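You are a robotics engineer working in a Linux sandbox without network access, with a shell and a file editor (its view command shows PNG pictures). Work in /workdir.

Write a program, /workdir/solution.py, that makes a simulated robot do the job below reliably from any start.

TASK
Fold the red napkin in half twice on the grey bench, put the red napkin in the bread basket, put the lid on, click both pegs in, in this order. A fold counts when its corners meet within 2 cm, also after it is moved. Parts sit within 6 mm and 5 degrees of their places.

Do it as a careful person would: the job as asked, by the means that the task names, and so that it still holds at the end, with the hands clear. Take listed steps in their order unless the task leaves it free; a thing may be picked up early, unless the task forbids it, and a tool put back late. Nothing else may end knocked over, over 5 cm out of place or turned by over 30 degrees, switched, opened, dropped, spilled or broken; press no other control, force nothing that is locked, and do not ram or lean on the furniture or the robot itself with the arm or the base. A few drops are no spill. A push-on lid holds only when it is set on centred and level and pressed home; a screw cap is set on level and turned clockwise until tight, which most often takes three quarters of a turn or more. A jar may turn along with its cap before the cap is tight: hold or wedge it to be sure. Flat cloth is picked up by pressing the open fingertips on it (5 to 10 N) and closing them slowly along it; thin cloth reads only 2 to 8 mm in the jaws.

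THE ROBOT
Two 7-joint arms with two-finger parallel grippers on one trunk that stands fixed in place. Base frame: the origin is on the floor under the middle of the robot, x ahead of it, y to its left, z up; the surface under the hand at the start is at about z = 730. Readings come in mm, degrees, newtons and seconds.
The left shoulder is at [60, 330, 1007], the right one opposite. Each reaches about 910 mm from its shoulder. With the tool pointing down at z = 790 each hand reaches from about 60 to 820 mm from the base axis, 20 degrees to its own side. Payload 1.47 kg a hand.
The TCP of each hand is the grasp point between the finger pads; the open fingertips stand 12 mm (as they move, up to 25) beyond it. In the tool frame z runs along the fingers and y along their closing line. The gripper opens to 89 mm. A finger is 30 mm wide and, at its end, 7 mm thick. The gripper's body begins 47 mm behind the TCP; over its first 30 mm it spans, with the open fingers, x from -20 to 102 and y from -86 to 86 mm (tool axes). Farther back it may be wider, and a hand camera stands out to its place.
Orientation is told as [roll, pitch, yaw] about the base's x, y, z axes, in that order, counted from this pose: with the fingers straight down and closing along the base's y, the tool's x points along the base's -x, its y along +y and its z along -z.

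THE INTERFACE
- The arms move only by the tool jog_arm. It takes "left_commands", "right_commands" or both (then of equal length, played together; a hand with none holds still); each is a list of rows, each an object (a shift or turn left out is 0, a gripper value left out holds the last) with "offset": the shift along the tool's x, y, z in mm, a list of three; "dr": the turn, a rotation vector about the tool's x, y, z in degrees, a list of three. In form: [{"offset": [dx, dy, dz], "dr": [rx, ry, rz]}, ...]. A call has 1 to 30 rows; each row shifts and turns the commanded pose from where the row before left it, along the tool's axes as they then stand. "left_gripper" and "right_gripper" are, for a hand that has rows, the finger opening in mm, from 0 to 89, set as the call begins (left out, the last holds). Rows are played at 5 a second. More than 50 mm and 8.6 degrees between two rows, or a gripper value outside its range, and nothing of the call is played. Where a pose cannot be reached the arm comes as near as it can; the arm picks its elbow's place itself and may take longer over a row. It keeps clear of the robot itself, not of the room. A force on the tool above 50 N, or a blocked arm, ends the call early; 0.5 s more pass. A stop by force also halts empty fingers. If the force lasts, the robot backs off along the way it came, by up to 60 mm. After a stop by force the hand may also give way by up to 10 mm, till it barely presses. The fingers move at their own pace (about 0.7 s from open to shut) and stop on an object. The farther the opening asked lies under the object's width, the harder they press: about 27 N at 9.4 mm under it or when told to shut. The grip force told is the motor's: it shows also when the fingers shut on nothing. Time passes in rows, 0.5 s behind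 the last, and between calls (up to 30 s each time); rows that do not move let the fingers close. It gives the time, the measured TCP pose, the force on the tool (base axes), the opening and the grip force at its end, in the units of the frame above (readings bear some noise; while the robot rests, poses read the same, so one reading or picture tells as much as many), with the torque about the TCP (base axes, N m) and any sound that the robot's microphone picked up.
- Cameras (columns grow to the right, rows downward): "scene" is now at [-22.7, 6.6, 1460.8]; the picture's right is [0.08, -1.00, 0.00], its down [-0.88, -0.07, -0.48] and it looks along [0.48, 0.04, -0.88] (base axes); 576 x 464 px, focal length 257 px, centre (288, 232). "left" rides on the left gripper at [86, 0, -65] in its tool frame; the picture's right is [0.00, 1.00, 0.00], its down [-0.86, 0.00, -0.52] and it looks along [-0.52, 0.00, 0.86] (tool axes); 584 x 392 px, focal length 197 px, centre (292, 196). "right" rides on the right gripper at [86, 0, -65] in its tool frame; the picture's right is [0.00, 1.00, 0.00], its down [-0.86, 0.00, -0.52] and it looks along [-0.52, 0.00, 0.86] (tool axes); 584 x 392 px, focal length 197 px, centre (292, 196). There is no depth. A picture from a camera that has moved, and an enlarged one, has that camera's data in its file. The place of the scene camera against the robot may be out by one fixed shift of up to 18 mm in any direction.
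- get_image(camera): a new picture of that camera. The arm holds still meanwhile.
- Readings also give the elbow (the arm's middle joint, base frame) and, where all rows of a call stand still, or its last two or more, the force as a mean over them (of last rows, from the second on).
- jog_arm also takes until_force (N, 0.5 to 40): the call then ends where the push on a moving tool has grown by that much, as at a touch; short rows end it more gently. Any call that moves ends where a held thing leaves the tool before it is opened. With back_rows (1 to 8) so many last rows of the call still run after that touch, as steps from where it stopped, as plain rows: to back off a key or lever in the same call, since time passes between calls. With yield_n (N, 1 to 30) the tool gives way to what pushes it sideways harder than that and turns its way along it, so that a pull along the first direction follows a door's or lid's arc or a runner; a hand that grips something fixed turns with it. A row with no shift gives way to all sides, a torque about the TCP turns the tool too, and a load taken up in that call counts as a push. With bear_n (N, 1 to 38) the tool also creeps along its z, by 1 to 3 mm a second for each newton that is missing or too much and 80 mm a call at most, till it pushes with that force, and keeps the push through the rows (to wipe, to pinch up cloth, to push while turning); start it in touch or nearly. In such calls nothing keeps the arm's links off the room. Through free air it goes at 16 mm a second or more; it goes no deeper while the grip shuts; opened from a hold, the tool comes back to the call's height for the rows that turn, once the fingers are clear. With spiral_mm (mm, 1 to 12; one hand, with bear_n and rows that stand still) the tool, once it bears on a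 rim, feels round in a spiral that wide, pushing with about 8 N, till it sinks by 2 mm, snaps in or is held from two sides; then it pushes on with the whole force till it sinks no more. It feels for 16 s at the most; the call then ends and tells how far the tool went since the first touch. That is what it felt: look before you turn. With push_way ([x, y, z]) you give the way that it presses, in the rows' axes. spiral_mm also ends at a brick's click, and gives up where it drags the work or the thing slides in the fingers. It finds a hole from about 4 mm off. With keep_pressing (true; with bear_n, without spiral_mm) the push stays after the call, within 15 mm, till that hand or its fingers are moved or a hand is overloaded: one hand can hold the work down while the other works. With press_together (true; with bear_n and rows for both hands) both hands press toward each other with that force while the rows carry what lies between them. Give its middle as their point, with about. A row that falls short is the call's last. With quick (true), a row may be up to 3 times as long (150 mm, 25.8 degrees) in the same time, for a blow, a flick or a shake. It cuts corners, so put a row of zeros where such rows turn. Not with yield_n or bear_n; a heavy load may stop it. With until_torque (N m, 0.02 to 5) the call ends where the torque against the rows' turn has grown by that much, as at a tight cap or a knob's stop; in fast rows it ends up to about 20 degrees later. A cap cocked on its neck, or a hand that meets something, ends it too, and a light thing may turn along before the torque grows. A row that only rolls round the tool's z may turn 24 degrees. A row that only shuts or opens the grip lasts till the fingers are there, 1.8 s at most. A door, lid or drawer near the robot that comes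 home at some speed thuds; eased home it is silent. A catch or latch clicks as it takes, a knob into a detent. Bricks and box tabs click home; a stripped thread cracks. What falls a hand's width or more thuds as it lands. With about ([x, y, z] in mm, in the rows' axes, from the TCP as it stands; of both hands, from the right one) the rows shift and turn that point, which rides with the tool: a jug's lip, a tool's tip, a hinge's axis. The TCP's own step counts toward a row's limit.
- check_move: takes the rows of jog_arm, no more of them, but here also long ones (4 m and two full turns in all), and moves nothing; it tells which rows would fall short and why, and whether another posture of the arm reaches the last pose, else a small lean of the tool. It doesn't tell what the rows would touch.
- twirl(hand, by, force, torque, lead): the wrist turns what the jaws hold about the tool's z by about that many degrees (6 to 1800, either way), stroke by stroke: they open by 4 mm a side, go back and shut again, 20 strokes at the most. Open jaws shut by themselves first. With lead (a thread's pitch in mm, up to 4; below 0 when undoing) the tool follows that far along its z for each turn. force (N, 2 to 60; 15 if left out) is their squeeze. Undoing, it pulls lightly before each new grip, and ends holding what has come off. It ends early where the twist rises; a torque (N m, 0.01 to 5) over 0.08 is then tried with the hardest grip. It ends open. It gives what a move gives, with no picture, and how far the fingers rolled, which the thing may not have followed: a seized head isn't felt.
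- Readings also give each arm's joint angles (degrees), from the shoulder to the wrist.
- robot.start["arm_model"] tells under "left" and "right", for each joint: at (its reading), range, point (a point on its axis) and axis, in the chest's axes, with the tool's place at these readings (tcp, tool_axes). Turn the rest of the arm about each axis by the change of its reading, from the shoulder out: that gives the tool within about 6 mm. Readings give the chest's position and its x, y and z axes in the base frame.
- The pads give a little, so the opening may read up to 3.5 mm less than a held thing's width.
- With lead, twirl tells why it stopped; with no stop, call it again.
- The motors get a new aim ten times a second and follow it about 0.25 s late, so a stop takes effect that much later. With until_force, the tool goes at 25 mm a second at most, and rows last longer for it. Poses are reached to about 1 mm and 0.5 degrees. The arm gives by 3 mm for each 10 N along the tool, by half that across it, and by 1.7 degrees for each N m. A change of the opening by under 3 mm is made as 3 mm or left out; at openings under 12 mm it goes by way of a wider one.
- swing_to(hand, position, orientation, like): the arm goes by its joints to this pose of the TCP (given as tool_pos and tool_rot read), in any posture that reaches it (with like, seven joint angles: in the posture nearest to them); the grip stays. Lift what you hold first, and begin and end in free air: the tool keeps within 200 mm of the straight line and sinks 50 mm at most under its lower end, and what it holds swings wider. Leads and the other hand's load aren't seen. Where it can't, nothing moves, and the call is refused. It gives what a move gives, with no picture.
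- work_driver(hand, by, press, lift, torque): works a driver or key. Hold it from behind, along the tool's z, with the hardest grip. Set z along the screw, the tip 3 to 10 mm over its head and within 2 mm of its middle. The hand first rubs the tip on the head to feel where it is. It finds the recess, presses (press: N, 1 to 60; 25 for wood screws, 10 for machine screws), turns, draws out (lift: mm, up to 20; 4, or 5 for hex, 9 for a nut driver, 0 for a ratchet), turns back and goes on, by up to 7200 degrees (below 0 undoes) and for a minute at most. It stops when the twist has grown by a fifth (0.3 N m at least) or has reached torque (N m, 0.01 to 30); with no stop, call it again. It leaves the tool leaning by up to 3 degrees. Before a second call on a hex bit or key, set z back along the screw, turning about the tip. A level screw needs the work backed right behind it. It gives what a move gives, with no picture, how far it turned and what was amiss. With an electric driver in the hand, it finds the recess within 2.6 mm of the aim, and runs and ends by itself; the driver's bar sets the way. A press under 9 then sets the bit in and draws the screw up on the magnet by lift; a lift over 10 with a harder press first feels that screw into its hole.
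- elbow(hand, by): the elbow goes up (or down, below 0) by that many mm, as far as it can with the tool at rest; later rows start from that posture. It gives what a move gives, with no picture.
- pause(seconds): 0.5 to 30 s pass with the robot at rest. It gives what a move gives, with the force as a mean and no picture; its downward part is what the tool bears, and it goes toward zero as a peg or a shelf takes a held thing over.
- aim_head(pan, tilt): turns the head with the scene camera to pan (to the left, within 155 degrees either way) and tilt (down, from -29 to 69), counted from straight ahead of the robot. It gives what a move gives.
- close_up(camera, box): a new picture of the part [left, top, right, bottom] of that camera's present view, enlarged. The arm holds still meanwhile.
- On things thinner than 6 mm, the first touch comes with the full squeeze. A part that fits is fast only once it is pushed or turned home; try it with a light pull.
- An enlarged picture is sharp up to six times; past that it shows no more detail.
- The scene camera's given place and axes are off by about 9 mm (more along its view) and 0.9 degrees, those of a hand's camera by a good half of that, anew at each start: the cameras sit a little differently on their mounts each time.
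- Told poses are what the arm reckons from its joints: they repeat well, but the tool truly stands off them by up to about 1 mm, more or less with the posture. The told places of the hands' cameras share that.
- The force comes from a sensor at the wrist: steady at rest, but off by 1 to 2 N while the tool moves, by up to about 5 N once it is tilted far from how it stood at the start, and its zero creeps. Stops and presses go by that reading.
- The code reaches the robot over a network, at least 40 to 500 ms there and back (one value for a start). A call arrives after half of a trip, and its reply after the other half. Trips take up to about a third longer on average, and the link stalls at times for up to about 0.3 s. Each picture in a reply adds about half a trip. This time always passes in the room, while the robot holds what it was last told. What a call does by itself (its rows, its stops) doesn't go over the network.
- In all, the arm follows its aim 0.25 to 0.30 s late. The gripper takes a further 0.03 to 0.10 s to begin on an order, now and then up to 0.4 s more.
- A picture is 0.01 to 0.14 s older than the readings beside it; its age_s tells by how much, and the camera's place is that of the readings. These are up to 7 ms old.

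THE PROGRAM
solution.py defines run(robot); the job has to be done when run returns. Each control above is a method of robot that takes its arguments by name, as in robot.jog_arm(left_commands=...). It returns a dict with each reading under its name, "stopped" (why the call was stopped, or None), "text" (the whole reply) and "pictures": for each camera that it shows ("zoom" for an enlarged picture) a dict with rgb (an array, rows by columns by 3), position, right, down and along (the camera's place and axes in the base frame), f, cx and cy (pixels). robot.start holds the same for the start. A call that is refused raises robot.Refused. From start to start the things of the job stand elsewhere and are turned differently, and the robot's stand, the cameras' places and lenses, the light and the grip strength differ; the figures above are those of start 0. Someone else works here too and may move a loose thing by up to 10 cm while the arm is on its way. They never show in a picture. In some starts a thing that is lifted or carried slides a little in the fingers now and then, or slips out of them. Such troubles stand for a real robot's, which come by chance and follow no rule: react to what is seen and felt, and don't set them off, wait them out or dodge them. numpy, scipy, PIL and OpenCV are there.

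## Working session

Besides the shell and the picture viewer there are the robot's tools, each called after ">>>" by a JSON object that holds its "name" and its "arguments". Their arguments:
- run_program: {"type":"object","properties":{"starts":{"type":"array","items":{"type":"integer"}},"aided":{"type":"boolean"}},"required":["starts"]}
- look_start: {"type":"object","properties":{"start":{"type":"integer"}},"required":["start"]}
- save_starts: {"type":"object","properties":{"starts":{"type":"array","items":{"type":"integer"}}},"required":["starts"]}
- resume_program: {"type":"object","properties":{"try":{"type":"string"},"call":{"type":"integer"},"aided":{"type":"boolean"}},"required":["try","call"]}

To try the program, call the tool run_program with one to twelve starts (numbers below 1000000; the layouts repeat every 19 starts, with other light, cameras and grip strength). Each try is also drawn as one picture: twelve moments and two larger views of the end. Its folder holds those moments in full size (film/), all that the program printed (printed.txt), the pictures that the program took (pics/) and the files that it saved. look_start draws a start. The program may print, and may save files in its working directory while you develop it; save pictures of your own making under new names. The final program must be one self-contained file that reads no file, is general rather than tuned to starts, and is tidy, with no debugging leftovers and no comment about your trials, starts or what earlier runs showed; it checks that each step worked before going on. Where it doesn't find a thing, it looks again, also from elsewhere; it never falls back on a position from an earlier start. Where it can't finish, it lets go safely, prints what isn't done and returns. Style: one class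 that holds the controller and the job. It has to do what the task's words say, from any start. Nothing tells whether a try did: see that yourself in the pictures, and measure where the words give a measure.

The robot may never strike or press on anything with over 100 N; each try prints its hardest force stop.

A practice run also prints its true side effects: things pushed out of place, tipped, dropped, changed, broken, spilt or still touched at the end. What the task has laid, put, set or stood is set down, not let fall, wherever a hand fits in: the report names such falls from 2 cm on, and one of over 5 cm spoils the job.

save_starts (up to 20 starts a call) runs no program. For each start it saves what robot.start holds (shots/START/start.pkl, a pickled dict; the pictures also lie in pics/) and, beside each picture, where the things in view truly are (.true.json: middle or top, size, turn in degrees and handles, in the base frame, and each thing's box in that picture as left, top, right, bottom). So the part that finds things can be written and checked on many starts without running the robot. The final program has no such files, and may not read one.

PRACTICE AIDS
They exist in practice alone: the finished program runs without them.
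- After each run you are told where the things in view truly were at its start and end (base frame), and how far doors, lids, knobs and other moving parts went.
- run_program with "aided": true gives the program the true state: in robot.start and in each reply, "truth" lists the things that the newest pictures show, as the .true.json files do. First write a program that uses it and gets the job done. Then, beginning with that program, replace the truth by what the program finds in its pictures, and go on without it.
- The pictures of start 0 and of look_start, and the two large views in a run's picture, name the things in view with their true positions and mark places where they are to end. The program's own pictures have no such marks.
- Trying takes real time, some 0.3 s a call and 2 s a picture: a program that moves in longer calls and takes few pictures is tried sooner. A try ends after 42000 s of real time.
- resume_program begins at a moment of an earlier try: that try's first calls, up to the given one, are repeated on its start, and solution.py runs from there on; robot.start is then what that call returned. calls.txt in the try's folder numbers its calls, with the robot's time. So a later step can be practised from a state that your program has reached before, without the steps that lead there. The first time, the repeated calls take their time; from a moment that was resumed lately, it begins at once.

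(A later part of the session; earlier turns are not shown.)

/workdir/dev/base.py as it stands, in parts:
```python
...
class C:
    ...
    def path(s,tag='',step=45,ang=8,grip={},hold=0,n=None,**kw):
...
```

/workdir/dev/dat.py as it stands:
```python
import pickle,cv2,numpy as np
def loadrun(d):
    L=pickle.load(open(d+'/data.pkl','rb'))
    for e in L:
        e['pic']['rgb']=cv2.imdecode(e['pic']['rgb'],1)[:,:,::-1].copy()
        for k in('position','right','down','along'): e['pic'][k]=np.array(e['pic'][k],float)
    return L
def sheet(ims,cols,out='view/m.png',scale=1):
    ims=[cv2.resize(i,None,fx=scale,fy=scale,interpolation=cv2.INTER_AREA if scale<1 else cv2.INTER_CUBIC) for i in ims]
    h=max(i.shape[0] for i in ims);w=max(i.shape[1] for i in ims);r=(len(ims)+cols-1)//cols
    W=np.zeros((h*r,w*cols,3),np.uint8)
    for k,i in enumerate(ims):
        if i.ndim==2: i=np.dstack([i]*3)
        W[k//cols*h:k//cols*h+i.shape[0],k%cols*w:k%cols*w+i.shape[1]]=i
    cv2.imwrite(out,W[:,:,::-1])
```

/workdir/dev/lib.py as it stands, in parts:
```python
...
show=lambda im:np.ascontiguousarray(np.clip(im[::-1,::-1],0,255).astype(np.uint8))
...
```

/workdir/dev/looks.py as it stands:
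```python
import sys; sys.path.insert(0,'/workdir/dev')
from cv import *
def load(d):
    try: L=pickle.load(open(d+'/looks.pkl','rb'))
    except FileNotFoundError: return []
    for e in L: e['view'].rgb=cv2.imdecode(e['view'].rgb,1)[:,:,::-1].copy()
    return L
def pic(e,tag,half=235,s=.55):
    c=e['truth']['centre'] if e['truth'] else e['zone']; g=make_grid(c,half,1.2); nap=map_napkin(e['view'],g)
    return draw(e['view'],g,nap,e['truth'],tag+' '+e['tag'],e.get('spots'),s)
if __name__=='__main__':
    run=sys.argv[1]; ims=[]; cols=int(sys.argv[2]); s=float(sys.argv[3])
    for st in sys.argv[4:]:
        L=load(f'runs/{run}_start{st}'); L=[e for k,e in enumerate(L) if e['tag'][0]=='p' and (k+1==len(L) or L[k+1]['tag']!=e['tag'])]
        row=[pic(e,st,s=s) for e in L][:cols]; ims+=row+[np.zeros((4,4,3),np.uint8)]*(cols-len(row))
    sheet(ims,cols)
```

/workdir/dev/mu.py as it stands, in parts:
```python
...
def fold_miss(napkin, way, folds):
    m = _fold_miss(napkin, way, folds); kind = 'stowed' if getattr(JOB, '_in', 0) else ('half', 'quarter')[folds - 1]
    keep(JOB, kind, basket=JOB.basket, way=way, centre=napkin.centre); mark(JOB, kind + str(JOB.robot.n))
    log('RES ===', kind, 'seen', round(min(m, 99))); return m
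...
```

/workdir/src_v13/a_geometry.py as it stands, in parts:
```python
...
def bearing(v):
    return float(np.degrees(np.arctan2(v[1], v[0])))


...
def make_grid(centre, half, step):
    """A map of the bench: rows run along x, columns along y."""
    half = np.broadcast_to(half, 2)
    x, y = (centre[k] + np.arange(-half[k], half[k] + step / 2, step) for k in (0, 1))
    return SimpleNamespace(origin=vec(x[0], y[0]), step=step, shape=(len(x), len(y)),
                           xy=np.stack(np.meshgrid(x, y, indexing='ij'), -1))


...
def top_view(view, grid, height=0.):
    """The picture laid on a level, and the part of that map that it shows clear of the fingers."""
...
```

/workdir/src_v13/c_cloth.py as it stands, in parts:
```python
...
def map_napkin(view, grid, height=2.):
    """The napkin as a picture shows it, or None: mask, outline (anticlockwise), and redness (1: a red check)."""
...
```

```bash
cd /workdir; cat res.sh; for s in 1000 1002 1011; do echo "== $s"; grep -E "^RES" runs/131_start$s/log.txt | cut -c1-150 | grep -vE "RES op|RES holds" | tr '\n' ';' | sed 's/RES //g' | cut -c1-2500; echo; done; cat dev/seq.py
```

```text
#!/bin/bash
# res.sh RUN : one line a start
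for d in runs/$1*; do echo -n "${d##*start}: "; grep "RES\|Error" $d/log.txt | grep -v "holds\|RES op\|cleared\|zone\|log(\|hanging\|RES half\|RES quarter\|RES stowed\|RES f[123]\|RES curl" | sed 's/RES //; s/call [0-9]* t [0-9]* sides.*open//; s/ top \([0-9]*\).0//; s/stopped in //; s/PRINT Trying again: /!/; s/=== //; s/call [0-9]* t [0-9]*//' | cut -c1-50 | tr -s ' ' | uniq | tr '\n' '|'; echo; done
== 1000
p0s call 19 t 36;area 0.26 min 2;p0s call 30 t 62;area 0.26 min 3;p0s call 42 t 91;area 0.26 min 4;p1 call 54 t 126;area 0.68 min 11;p1s call 61 t 142;area 0.95 min 12;p2 call 73 t 176;area 1.01 min 16;p2s call 83 t 202;area 1.03 min 18;curl call 85 t 211;=== curl seen 13;FLIP;p3 call 97 t 240;area 1.01 min 22;curl call 99 t 246;=== curl seen 16;FLIP;p4 call 114 t 282;area 1.02 min 26;curl call 116 t 291;=== curl seen 0;curl call 118 t 293;=== curl seen 5;f1 call 129 t 326;area 0.53 min 29;half call 129 t 326;=== half seen 12;f2 call 148 t 376;area 0.27 min 34;quarter call 148 t 376;=== quarter seen 7;f2 call 163 t 416;area 0.27 min 41;stowed call 165 t 418;=== stowed seen 99;p0s call 176 t 452;area 0.29 min 46;TOP;p1 call 191 t 495;area 0.51 min 52;p2 call 203 t 524;area 0.96 min 56;p2s call 210 t 542;area 0.98 min 57;curl call 212 t 548;=== curl seen 10;FLIP;PRINT Trying again: the napkin was not caught;p3s call 234 t 592;area 0.84 min 60;p4 call 246 t 621;area 1.01 min 63;curl call 248 t 629;=== curl seen 9;curl call 250 t 632;=== curl seen 23;FLIP;p5 call 262 t 660;area 1.01 min 66;curl call 264 t 666;=== curl seen 0;curl call 266 t 668;=== curl seen 7;f1 call 280 t 711;area 0.52 min 69;half call 280 t 711;=== half seen 7;f2 call 299 t 767;area 0.27 min 73;quarter call 299 t 767;=== quarter seen 14;f2 call 316 t 811;area 0.27 min 76;stowed call 318 t 814;=== stowed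 seen 99;p0s call 329 t 844;area 0.36 min 79;TOP;p1 call 344 t 890;area 0.43 min 85;p1s call 355 t 913;area 0.42 min 85;p2 call 367 t 945;area 1.00 min 88;curl call 369 t 951;=== curl seen 1;curl call 371 t 954;=== curl seen 2;f1 call 382 t 988;area 0.52 min 92;half call 382 t 988;=== half seen 10;f2 call 401 t 1035;area 0.27 min 96;quarter call 401 t 1035;=== quarter seen 10;f2 call 416 t 1075;area 0.27 min 101;stowed call 418 t 1078;=== stowed seen 99;p0s call 429 t 1108;area 0.27 min 103;TOP;

== 1002
p0s call 19 t 30;area 0.31 min 1;p0s call 35 t 63;area 0.32 min 3;p0s call 48 t 91;area 0.32 min 4;PRINT Trying again: the peg was missed;p0s call 67 t 121;area 0.31 min 5;p0s call 81 t 154;area 0.31 min 6;p1 call 93 t 179;area 0.63 min 11;p1s call 95 t 183;area 0.63 min 11;p2 call 107 t 207;area 0.60 min 14;TOP;p3 call 119 t 237;area 0.65 min 19;p3s call 127 t 252;area 0.70 min 20;p4 call 142 t 290;area 1.02 min 24;p4s call 149 t 304;area 1.03 min 26;curl call 151 t 312;=== curl seen 1;curl call 154 t 320;=== curl seen 0;f1 call 168 t 362;area 0.52 min 29;half call 168 t 362;=== half seen 4;f2 call 184 t 400;area 0.26 min 34;quarter call 184 t 400;=== quarter seen 5;f2 call 201 t 440;area 0.27 min 41;stowed call 203 t 442;=== stowed seen 22;p0s call 214 t 472;area 0.32 min 46;TOP;p1 call 226 t 502;area 0.61 min 50;p1s call 233 t 515;area 0.74 min 52;p2 call 245 t 544;area 1.00 min 54;p2s call 252 t 556;area 1.02 min 55;curl call 254 t 562;=== curl seen 6;EAR;p3 call 266 t 592;area 1.02 min 59;p3s call 276 t 616;area 1.02 min 60;curl call 279 t 625;=== curl seen -1;EAR;p4 call 291 t 655;area 1.02 min 64;p4s call 298 t 668;area 1.02 min 65;curl call 301 t 680;=== curl seen 6;curl call 305 t 693;=== curl seen 1;f1 call 316 t 722;area 0.52 min 69;half call 316 t 722;=== half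 seen 11;f2 call 332 t 764;area 0.27 min 72;quarter call 332 t 764;=== quarter seen 11;f2 call 349 t 803;area 0.27 min 75;stowed call 351 t 805;=== stowed seen 21;p0s call 362 t 832;area 0.30 min 77;TOP;p1 call 374 t 866;area 0.63 min 80;p1s call 376 t 870;area 0.61 min 80;p2 call 391 t 907;area 0.98 min 83;p2s call 398 t 920;area 0.99 min 84;curl call 400 t 926;=== curl seen 9;EAR;PRINT Trying again: something slipped out of a hand;p3s call 422 t 965;area 0.71 min 87;p4 call 435 t 1003;area 0.98 min 90;p4s call 442 t 1015;area 1.01 min 91;curl call 445 t 1024;=== curl seen 7;EAR;p5 call 460 t 1063;area 0.99 min 94;p5s call 467 t 1079;area 1.01 min 95;curl call 469 t 1082;=== curl seen 10;FLIP;p6 call 481 t 1110;area 0.93 min 98;p6s call 488 t 1124;area 0.93 min 99;p7 call 500 t 1151;area 1.00 min 101;p7s call 509 t 1165;area 1.02 min 102;curl call 512 t 1173;=== curl seen 4;FLIP;PRINT Trying again: the napkin was not caught;p8s call 535 t 1212;area 0.85 min 104;

== 1011
p0s call 20 t 35;area 0.32 min 2;p0s call 35 t 67;area 0.32 min 3;p0s call 46 t 88;area 0.32 min 4;p0s call 57 t 113;area 0.32 min 5;p1 call 69 t 148;area 0.49 min 11;p2 call 81 t 177;area 0.59 min 15;p3 call 93 t 210;area 0.39 min 20;TOP;p4 call 105 t 245;area 0.52 min 26;p5 call 122 t 290;area 0.89 min 29;p5s call 129 t 307;area 0.91 min 30;p6 call 141 t 339;area 0.89 min 33;p6s call 152 t 366;area 0.95 min 35;p7 call 167 t 406;area 0.99 min 40;p7s call 174 t 422;area 1.02 min 41;curl call 176 t 431;=== curl seen -2;curl call 178 t 433;=== curl seen 20;FLIP;NO HOLDS;p8s call 188 t 460;area 0.23 min 45;TOP;p9 call 200 t 490;area 0.32 min 51;p10 call 212 t 521;area 0.69 min 55;p10s call 220 t 537;area 0.81 min 57;PRINT Trying again: stopped in row 16 (left hand): the force on the tool passed its limit at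 50 N (the readings are from after the stop); the comm;p11s call 245 t 598;area 0.29 min 63;TOP;PRINT Trying again: the napkin is not seen;p12 call 282 t 673;area 0.34 min 68;TOP;p13 call 294 t 703;area 0.45 min 71;p14 call 309 t 741;area 0.48 min 73;TOP;PRINT Trying again: stopped in row 15 (right hand): the force on the tool passed its limit at 50 N (the readings are from after the stop); the com;p15s call 334 t 802;area 0.62 min 77;p16 call 346 t 831;area 0.86 min 79;p16s call 353 t 847;area 0.90 min 80;p17 call 365 t 883;area 0.45 min 84;TOP;p18 call 377 t 919;area 0.47 min 88;TOP;p19 call 392 t 959;area 0.42 min 93;TOP;p20 call 407 t 993;area 0.38 min 96;TOP;p21 call 422 t 1025;area 0.38 min 100;TOP;p22 call 437 t 1060;area 0.36 min 104;TOP;

# seq.py RUN COLS SCALE HALF starts... : every napkin view
import sys; sys.path.insert(0,'/workdir/dev')
from looks import *
run=sys.argv[1]; cols=int(sys.argv[2]); s=float(sys.argv[3]); half=float(sys.argv[4]); ims=[]
for st in sys.argv[5:]:
    L=[e for e in load(f'runs/{run}_start{st}') if e['tag'][0]=='p']
    L=[e for k,e in enumerate(L) if not (k+1<len(L) and L[k+1]['tag']==e['tag']+'s' and L[k+1]['call']-e['call']<4)]
    ims+=[pic(e,st,half,s) for e in L]
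sheet(ims,cols)
```

```bash
cd /workdir; cat dev/lib.py | head -40; cat > dev/t54.py <<'EOF'
# t54.py RUN tag cols half scale starts : pictures of one kind
import sys; sys.path.insert(0,'/workdir/dev')
from looks import *
run,tag,cols,half,s=sys.argv[1],sys.argv[2].split(','),int(sys.argv[3]),float(sys.argv[4]),float(sys.argv[5]); ims=[]
for st in sys.argv[6:]:
    for e in load(f'runs/{run}_start{st}'):
        if e['tag'] in tag:
            h=10. if e['tag']=='stowed' else 2.
            g=make_grid(e['centre'],half,1/s); im=show(np.clip(top_view(e['view'],g,h)[0]*1.15,0,255).astype(np.uint8)).copy()
            nap=map_napkin(e['view'],make_grid(e['centre'],(290,250),1.2),h)
            m=fold_miss(nap,e['way'],1 if e['tag']=='half' else 2)
            if e['tag']!='half':
                a=bearing(e['way'])-180; M=cv2.getRotationMatrix2D((im.shape[1]/2,im.shape[0]/2),-a+180,1); im=cv2.warpAffine(im,M,im.shape[1::-1])
            cv2.putText(im,f"{st} {e['tag']} {min(m,99):.0f}",(3,14),0,.5,(255,255,0),1,cv2.LINE_AA); ims.append(im)
sheet(ims,cols)
EOF
python3 dev/t54.py 131 quarter,stowed 6 115 1.3 1000 1002 1008 1009 1010 1001 1003 1004 1005 1006 1007
```

```text
import sys,pickle,json,glob,time; sys.path.insert(0,'/workdir/dev')
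from dat import *
for _f in sorted(glob.glob('/workdir/src/[a-c]_*.py')): exec(open(_f).read())
show=lambda im:np.ascontiguousarray(np.clip(im[::-1,::-1],0,255).astype(np.uint8))
np.set_printoptions(suppress=True,linewidth=200)
```

View /workdir/view/m.png

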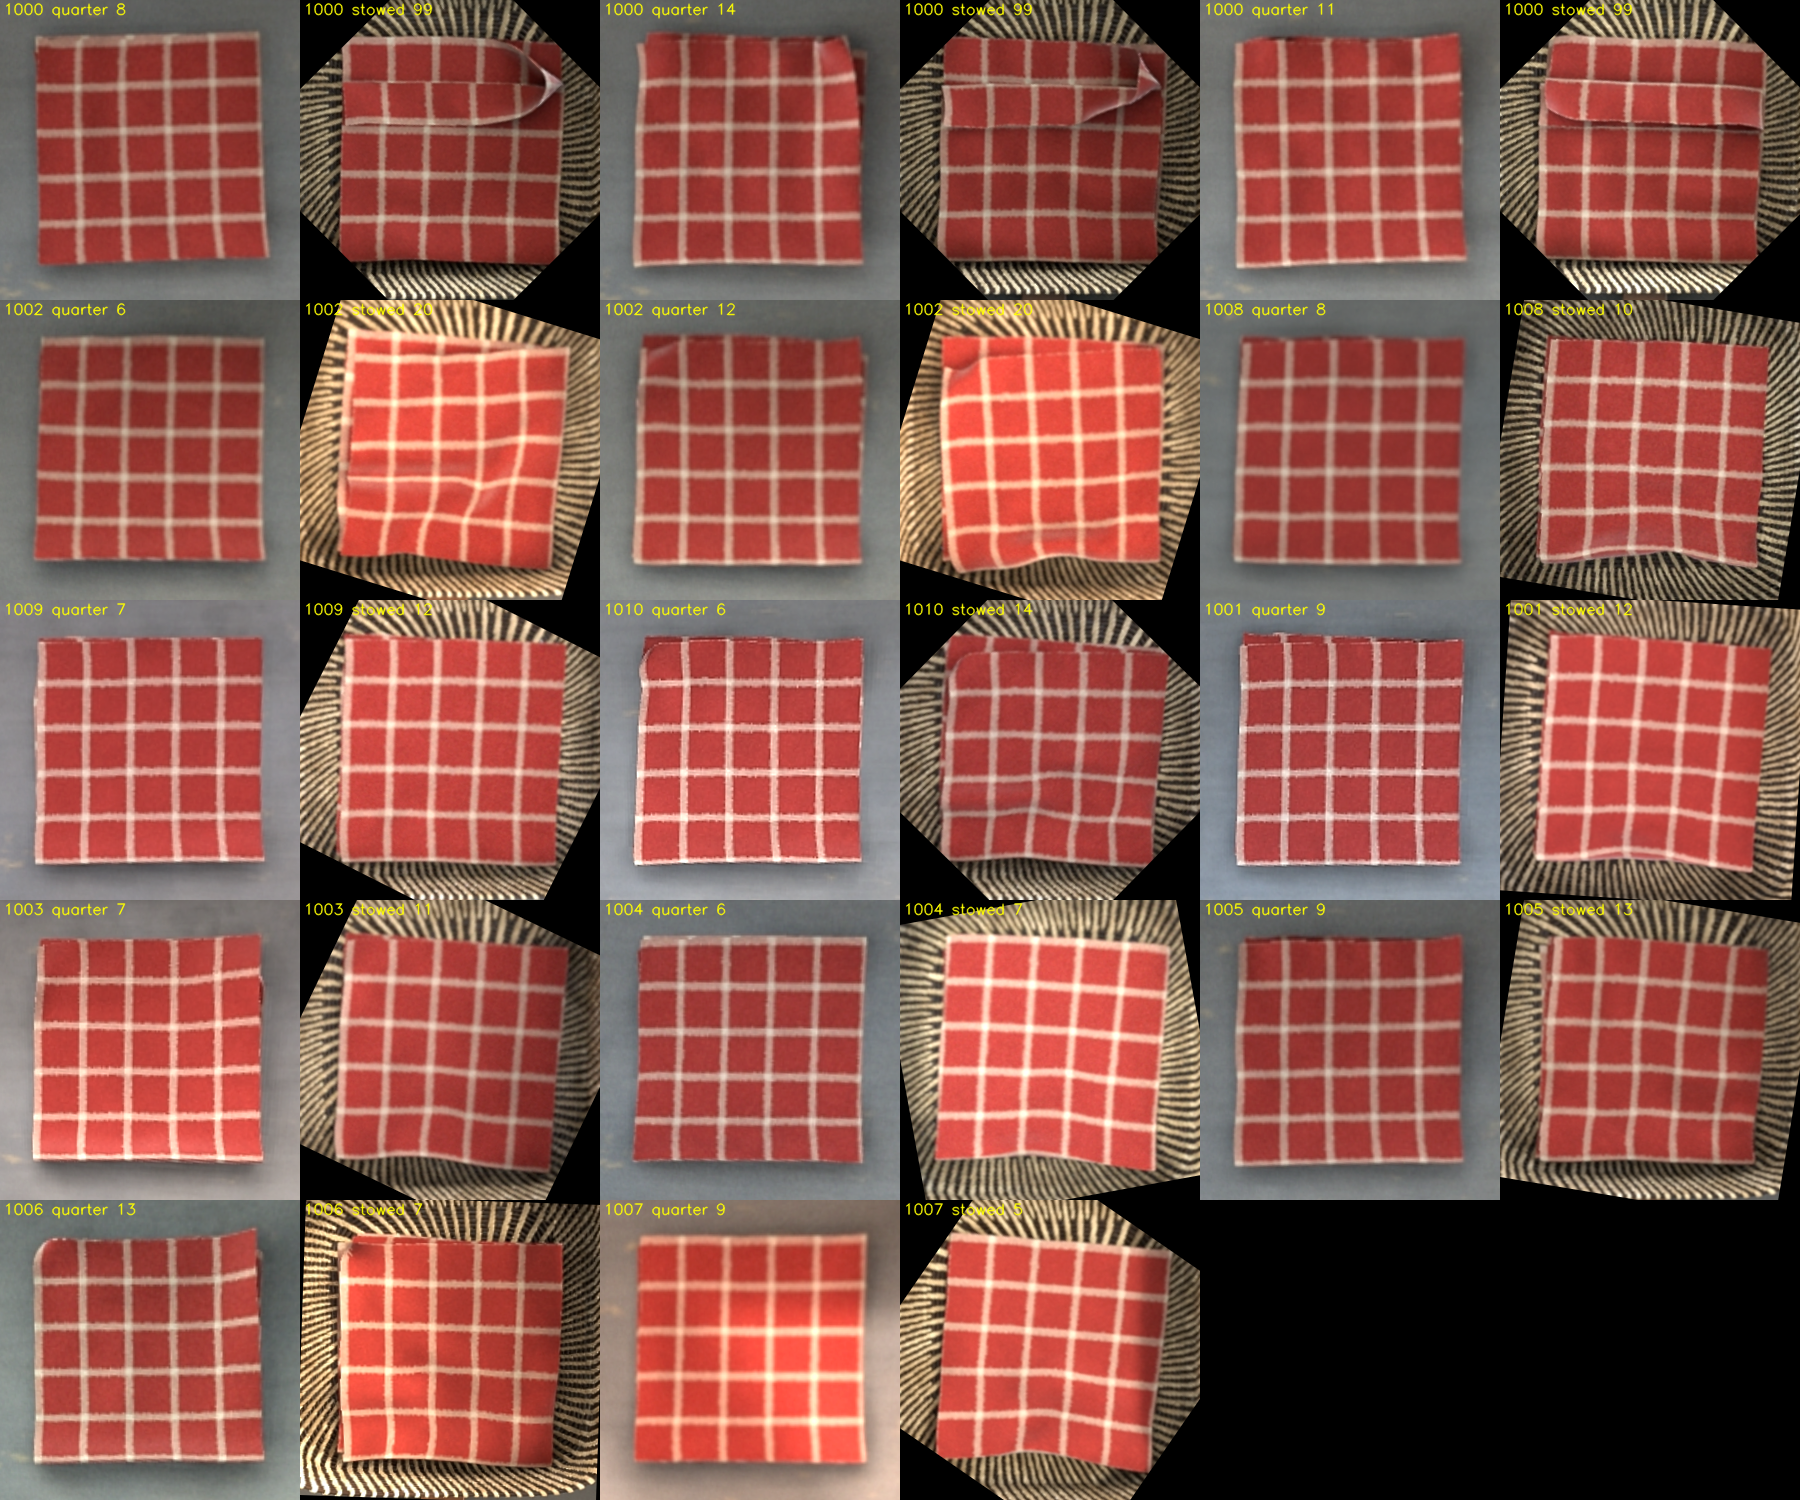

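```bash
cd /workdir; for s in 1000 1002 1010 1008 1009 1004 1007; do echo "== $s"; ./lg.sh runs/131_start$s 200 | grep -E "put_napkin" | cut -c1-175 | sed 's/advance_napkin\///' | head -15 | tail -9; done; ls dev; cat lg.sh
```

```text
== 1000
#158 400.9 put_napkin right=25 r [ 409.1 -150.5 751. ] y-135 F[0.2, -0.4, -0.4] o3.2/28
#159 405.8 put_napkin right=19 r [ 597.7 -331.9 743.4] y-134 l[ 7. -7.] F[-1.0, 1.6, 6.2] o3.5/28
#160 408.6 put_napkin/let_go/hold right=1 rightG=40.0 r [ 598.2 -332.4 745.1] y-134 l[ 8. -7.] F[0.3, -0.4, -0.3] o39.5/0
#161 410.5 put_napkin/let_go right=5 r [ 597.2 -333.7 830.4] y-134 l[ 7. -7.] F[-0.1, -0.3, -0.6] o39.5/0
#303 779.1 put_napkin/scoop/press/travel right=12 rightG=39.0 r [500.7 54.6 753.3] y89 l[ 3. -0.] F[-0.2, -0.5, 0.1] o38.8/0
#304 780.9 put_napkin/scoop/press right=4 until_force=12 r [501.9 54.2 732.2] y89 l[ 3. -0.] F[0.1, -0.4, -0.4] o38.8/0
#305 782.1 put_napkin/scoop/press/hold right=2 bear_n=12 r [502.9 54.5 730.1] y89 l[ 3. -0.] F[-4.0, -6.7, 15.3][-0.05, 0.34, 0.18] o39.5/3
#306 783.4 put_napkin/scoop/slide right=2 rightG=26.0 bear_n=12 r [507.1 56.1 731. ] y89 l[ 4. -0.] F[-4.6, -5.1, 13.2][-0.1, 0.18, 0.0] o26.5/1
#307 785.3 put_napkin/scoop/slide right=5 rightG=0.0 bear_n=12 r [518. 57.6 733.3] y89 l[5. 0.] F[-3.8, -0.4, 12.7][0.02, -0.06, -0.01] o7.5/26
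== 1002
#194 422.4 put_napkin right=18 r [ 305.8 -224.1 752.4] y-163 l[-8. -3.] F[-0.1, 0.3, 0.1] o3.2/28
#195 426.8 put_napkin right=19 r [ 384.7 -474. 742.8] y-163 l[ 3. -9.] F[-0.2, 1.5, 4.6] o3.5/28
#196 428.9 put_napkin/let_go/hold right=1 rightG=40.0 r [ 385.1 -474. 743.9] y-163 l[ 3. -10.] F[-0.4, 0.2, -0.1] o39.7/0
#197 430.4 put_napkin/let_go right=4 r [ 384.1 -475. 831.5] y-163 l[ 3. -10.] F[-0.5, 0.4, -0.2] o39.7/0
#336 774.1 put_napkin/scoop/press/travel right=12 rightG=39.0 r [478.3 -62.4 755.2] y89 l[ 3. -0.] F[-0.4, 0.4, -0.4] o39.1/0
#337 775.7 put_napkin/scoop/press right=4 until_force=12 r [476.5 -62.9 731.8] y89 l[ 3. -0.] F[-0.4, 0.4, 0.0] o39.1/0
#338 776.8 put_napkin/scoop/press/hold right=2 bear_n=12 r [477.1 -62.7 730. ] y89 l[ 3. -0.] F[-4.4, -5.4, 18.1][-0.1, 0.32, 0.23] o40.3/3
#339 777.8 put_napkin/scoop/slide right=2 rightG=26.0 bear_n=12 r [481.6 -61.7 731.2] y89 l[ 4. -0.] F[-4.0, -2.3, 11.8][-0.08, 0.15, 0.08] o25.5/1
#340 780.0 put_napkin/scoop/slide right=5 rightG=0.0 bear_n=12 r [493.5 -60.2 731.3] y89 l[5. 0.] F[-4.6, 0.6, 11.6][-0.09, -0.07, -0.02] o4.3/9
== 1010
#213 528.1 put_napkin/scoop/press right=4 until_force=12 r [475. -21.4 732.3] y89 l[3. 0.] F[-0.1, -0.3, -0.2] o38.6/0
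#214 529.4 put_napkin/scoop/press/hold right=2 bear_n=12 r [475.9 -21.6 730.1] y90 l[ 3. -0.] F[-5.5, -5.7, 16.0][-0.11, 0.37, 0.06] o40.2/3
#215 530.6 put_napkin/scoop/slide right=2 rightG=26.0 bear_n=12 r [479.4 -19.7 731.2] y90 l[ 4. -0.] F[-6.4, -3.4, 12.8][-0.03, 0.29, 0.01] o26.9/3
#216 532.7 put_napkin/scoop/slide right=6 rightG=0.0 bear_n=12 r [495.1 -17.9 734. ] y89 l[5. 0.] F[-1.4, 2.9, 10.6][0.06, -0.13, 0.0] o6.2/24
#217 533.9 put_napkin/scoop right=2 r [493.2 -22.3 737.2] y89 l[4. 0.] F[-0.3, -0.1, -0.1] o3.1/28
#218 538.6 put_napkin right=19 r [ 598.6 -304.7 754. ] y134 F[0.1, 0.1, -0.3] o3.1/28
#219 543.2 put_napkin right=19 r [ 414.6 -488.9 742. ] y135 l[-7. -8.] F[0.6, 0.2, 3.3] o3.5/28
#220 545.5 put_napkin/let_go/hold right=1 rightG=40.0 r [ 414.7 -489.1 742.7] y135 l[-7. -8.] F[0.1, -0.4, -0.1] o39.8/0
#221 547.2 put_napkin/let_go right=4 r [ 414.1 -488.9 830.7] y135 l[-7. -7.] F[0.1, 0.0, -1.0] o39.8/0
== 1008
#111 265.8 put_napkin/scoop/press right=4 until_force=12 r [498.2 6.6 732. ] y89 l[ 3. -0.] F[0.0, 0.1, 0.0] o38.8/0
#112 266.9 put_napkin/scoop/press/hold right=2 bear_n=12 r [499.1 7. 730.5] y89 l[ 3. -0.] F[-4.2, -4.0, 15.0][-0.1, 0.26, 0.02] o39.6/2
#113 268.1 put_napkin/scoop/slide right=2 rightG=26.0 bear_n=12 r [502.7 8.5 731.6] y88 l[ 4. -0.] F[-5.7, -1.4, 11.9][-0.14, 0.19, -0.06] o26.7/3
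#114 270.0 put_napkin/scoop/slide right=6 rightG=0.0 bear_n=12 r [517. 7.4 731.6] y89 l[5. 0.] F[-3.6, 0.3, 11.2][0.02, -0.04, 0.01] o4.8/7
#115 271.2 put_napkin/scoop right=2 r [517.4 2.9 736.6] y88 l[ 5. -1.] F[-0.4, -0.2, -0.1] o4.3/6
#116 276.1 put_napkin right=17 r [ 431. -225.2 750.9] y-171 F[0.0, 0.0, -0.2] o4.3/5
#117 280.9 put_napkin right=20 r [ 474.8 -485.3 739.5] y-171 l[ 2. -10.] F[-0.1, 0.2, 0.7] o4.1/6
#118 282.2 put_napkin/let_go/hold right=1 rightG=40.0 r [ 475.1 -484.3 740.1] y-170 l[ 2. -10.] F[0.2, -0.8, 1.7] o40.0/0
#119 283.8 put_napkin/let_go right=4 r [ 475.3 -484.2 829.9] y-170 l[ 2. -10.] F[-0.4, -0.2, 0.3] o40.5/0
== 1009
#138 351.4 put_napkin/scoop/press right=4 until_force=12 r [525.3 3.4 732.4] y90 l[3. 0.] F[0.5, 0.2, -0.3] o39.1/0
#139 352.9 put_napkin/scoop/press/hold right=2 bear_n=12 r [525.9 4.8 729.6] y90 l[3. 0.] F[-2.6, -3.3, 13.8][-0.12, 0.36, -0.01] o40.0/2
#140 354.4 put_napkin/scoop/slide right=2 rightG=26.0 bear_n=12 r [528.9 6. 730.3] y90 l[4. 0.] F[-5.5, -1.8, 12.9][-0.17, 0.36, -0.06] o26.7/3
#141 356.7 put_napkin/scoop/slide right=6 rightG=0.0 bear_n=12 r [542.9 4.7 730.5] y91 l[5. 0.] F[-3.5, 0.7, 12.0][0.01, 0.0, 0.02] o4.1/28
#142 358.1 put_napkin/scoop right=2 r [543.3 1. 735. ] y91 l[5. 0.] F[0.5, 0.7, 0.1] o3.2/28
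#143 362.5 put_napkin right=17 r [ 512.2 -165.7 753.1] y-153 F[0.8, 0.4, -0.7] o3.2/28
#144 367.3 put_napkin right=19 r [ 632.1 -397.9 743.5] y-153 l[ 5. -9.] F[0.0, 1.9, 4.7] o3.5/28
#145 369.9 put_napkin/let_go/hold right=1 rightG=40.0 r [ 632.3 -397.8 744. ] y-153 l[ 5. -9.] F[0.5, 0.6, -0.2] o39.7/0
#146 371.8 put_napkin/let_go right=4 r [ 630.6 -400.5 829.2] y-154 l[ 4. -9.] F[0.3, 0.3, -0.4] o39.7/0
== 1004
#121 289.6 put_napkin/scoop/press right=4 until_force=12 r [528.4 6. 732.2] y89 l[ 3. -0.] F[-0.1, 0.1, -0.1] o38.9/0
#122 290.8 put_napkin/scoop/press/hold right=2 bear_n=12 r [529.4 6.2 730.2] y89 l[ 3. -0.] F[-4.6, -3.8, 14.1][-0.03, 0.3, 0.04] o40.0/3
#123 292.0 put_napkin/scoop/slide right=2 rightG=26.0 bear_n=12 r [532.7 7.3 731.4] y89 l[4. 0.] F[-4.4, -1.6, 11.7][-0.09, 0.21, -0.02] o26.4/1
#124 293.8 put_napkin/scoop/slide right=5 rightG=0.0 bear_n=12 r [544.2 6.6 731.6] y89 l[5. 0.] F[-4.1, 0.5, 10.5][0.03, -0.08, 0.0] o6.7/8
#125 295.0 put_napkin/scoop right=2 r [544.6 3. 736.2] y89 l[ 4. -0.] F[-0.4, 0.0, 0.1] o4.9/3
#126 299.2 put_napkin right=17 r [ 537. -147.1 752. ] y170 F[-0.1, -0.3, 0.1] o4.9/3
#127 303.8 put_napkin right=19 r [ 491.5 -403.2 741.1] y169 l[ -2. -10.] F[0.1, 0.3, 4.5] o5.2/4
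#128 306.1 put_napkin/let_go/hold right=1 rightG=40.0 r [ 491.5 -403.2 741.6] y170 l[ -2. -10.] F[-0.4, -0.4, 0.1] o40.0/0
#129 307.8 put_napkin/let_go right=5 r [ 490.2 -403.9 829.2] y170 l[ -2. -10.] F[0.0, 0.2, -0.3] o40.0/0
== 1007
#135 297.9 put_napkin/scoop/press right=4 until_force=12 r [473.9 9.1 732.7] y89 l[ 3. -0.] F[0.5, 0.1, -0.1] o38.7/0
#136 299.0 put_napkin/scoop/press/hold right=2 bear_n=12 r [474.5 9.6 729.7] y89 l[ 3. -0.] F[-2.5, -2.7, 12.2][-0.11, 0.33, 0.03] o39.2/1
#137 300.1 put_napkin/scoop/slide right=2 rightG=26.0 bear_n=12 r [478. 10.5 730.8] y89 l[4. 0.] F[-5.4, -1.8, 13.4][-0.16, 0.39, -0.09] o25.3/3
#138 301.7 put_napkin/scoop/slide right=5 rightG=0.0 bear_n=12 r [490. 9. 730.8] y90 l[5. 0.] F[-2.7, 0.3, 11.4][0.02, 0.03, 0.01] o6.4/10
#139 302.8 put_napkin/scoop right=2 r [489.4 6.4 736.1] y89 l[ 4. -0.] F[0.4, -0.4, 0.3] o4.8/6
#140 306.9 put_napkin right=17 r [ 337.4 -184. 751.8] y-145 F[0.5, -0.1, 0.3] o4.4/5
#141 311.3 put_napkin right=19 r [ 487.6 -398.4 742.9] y-145 l[ 6. -8.] F[0.7, 0.9, 3.6] o4.4/5
#142 312.6 put_napkin/let_go/hold right=1 rightG=40.0 r [ 485.6 -399.6 740.7] y-145 l[ 6. -8.] F[0.2, -0.4, 0.3] o39.6/0
#143 314.1 put_napkin/let_go right=4 r [ 485.3 -399.4 830.5] y-145 l[ 6. -8.] F[0.3, -0.3, 0.3] o39.6/0
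base.py
cal.py
cal2.py
cop.py
corn.py
curls.py
cv.py
dat.py
debug.py
e1.py
e10.py
e11.py
e12.py
e13.py
e14.py
e15.py
e16.py
e17.py
e18.py
e19.py
e2.py
e20.py
e3.py
e4.py
e5.py
e6.py
e7.py
e8.py
e9.py
ed.py
f2.py
film.py
folded.pkl
joints.py
k1.py
k2.py
k3.py
k4.py
k5.py
kb.py
layers.py
lib.py
looks.py
m1.py
m2.py
m3.py
m4.py
m5.py
m6.py
mb.py
mc.py
mock.py
mounts.pkl
mu.py
off.py
p1.py
pre.py
queue.json
r1.py
r2.py
r3.py
r4.py
r5.py
rect.py
s1.py
seq.py
sheet.py
sill.py
t1.py
t10.py
t11.py
t12.py
t13.py
t14.py
t2.py
t20.py
t21.py
t22.py
t23.py
t3.py
t30.py
t31.py
t32.py
t33.py
t34.py
t35.py
t36.py
t37.py
t38.py
t39.py
t4.py
t40.py
t41.py
t42.py
t43.py
t44.py
t45.py
t46.py
t47.py
t48.py
t49.py
t5.py
t50.py
t51.py
t52.py
t53.py
t54.py
t6.py
t7.py
t8.py
t9.py
tags.py
tips2.py
tips3.py
tips4.py
tipsheet.py
v.py
variant
x1.py
x2.py
y1.py
y2.py
z1.py
z2.py
z3.py
zoomc.py
#!/bin/bash
# compact log: lg.sh DIR [from-pattern]
grep -v "^#[0-9]* [0-9.]* r[0-9.]* [a-z_/]* \(clos\|get_\)" $1/log.txt | sed 's/ J\[.*//; s/; the commanded pose.*//; s/stopped in row/row/; s/the force on the tool changed by as much as was asked/touch/; s/ r[0-9]*\.[0-9] / /; s/main\///; s/jog_ //; s/l\[ *-\?0\. *-\?0\.\] //' | tr -s ' ' | awk '/^ /{printf "%s", $0; next}{printf "\n%s", $0}' | cut -c1-${2:-230}
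```

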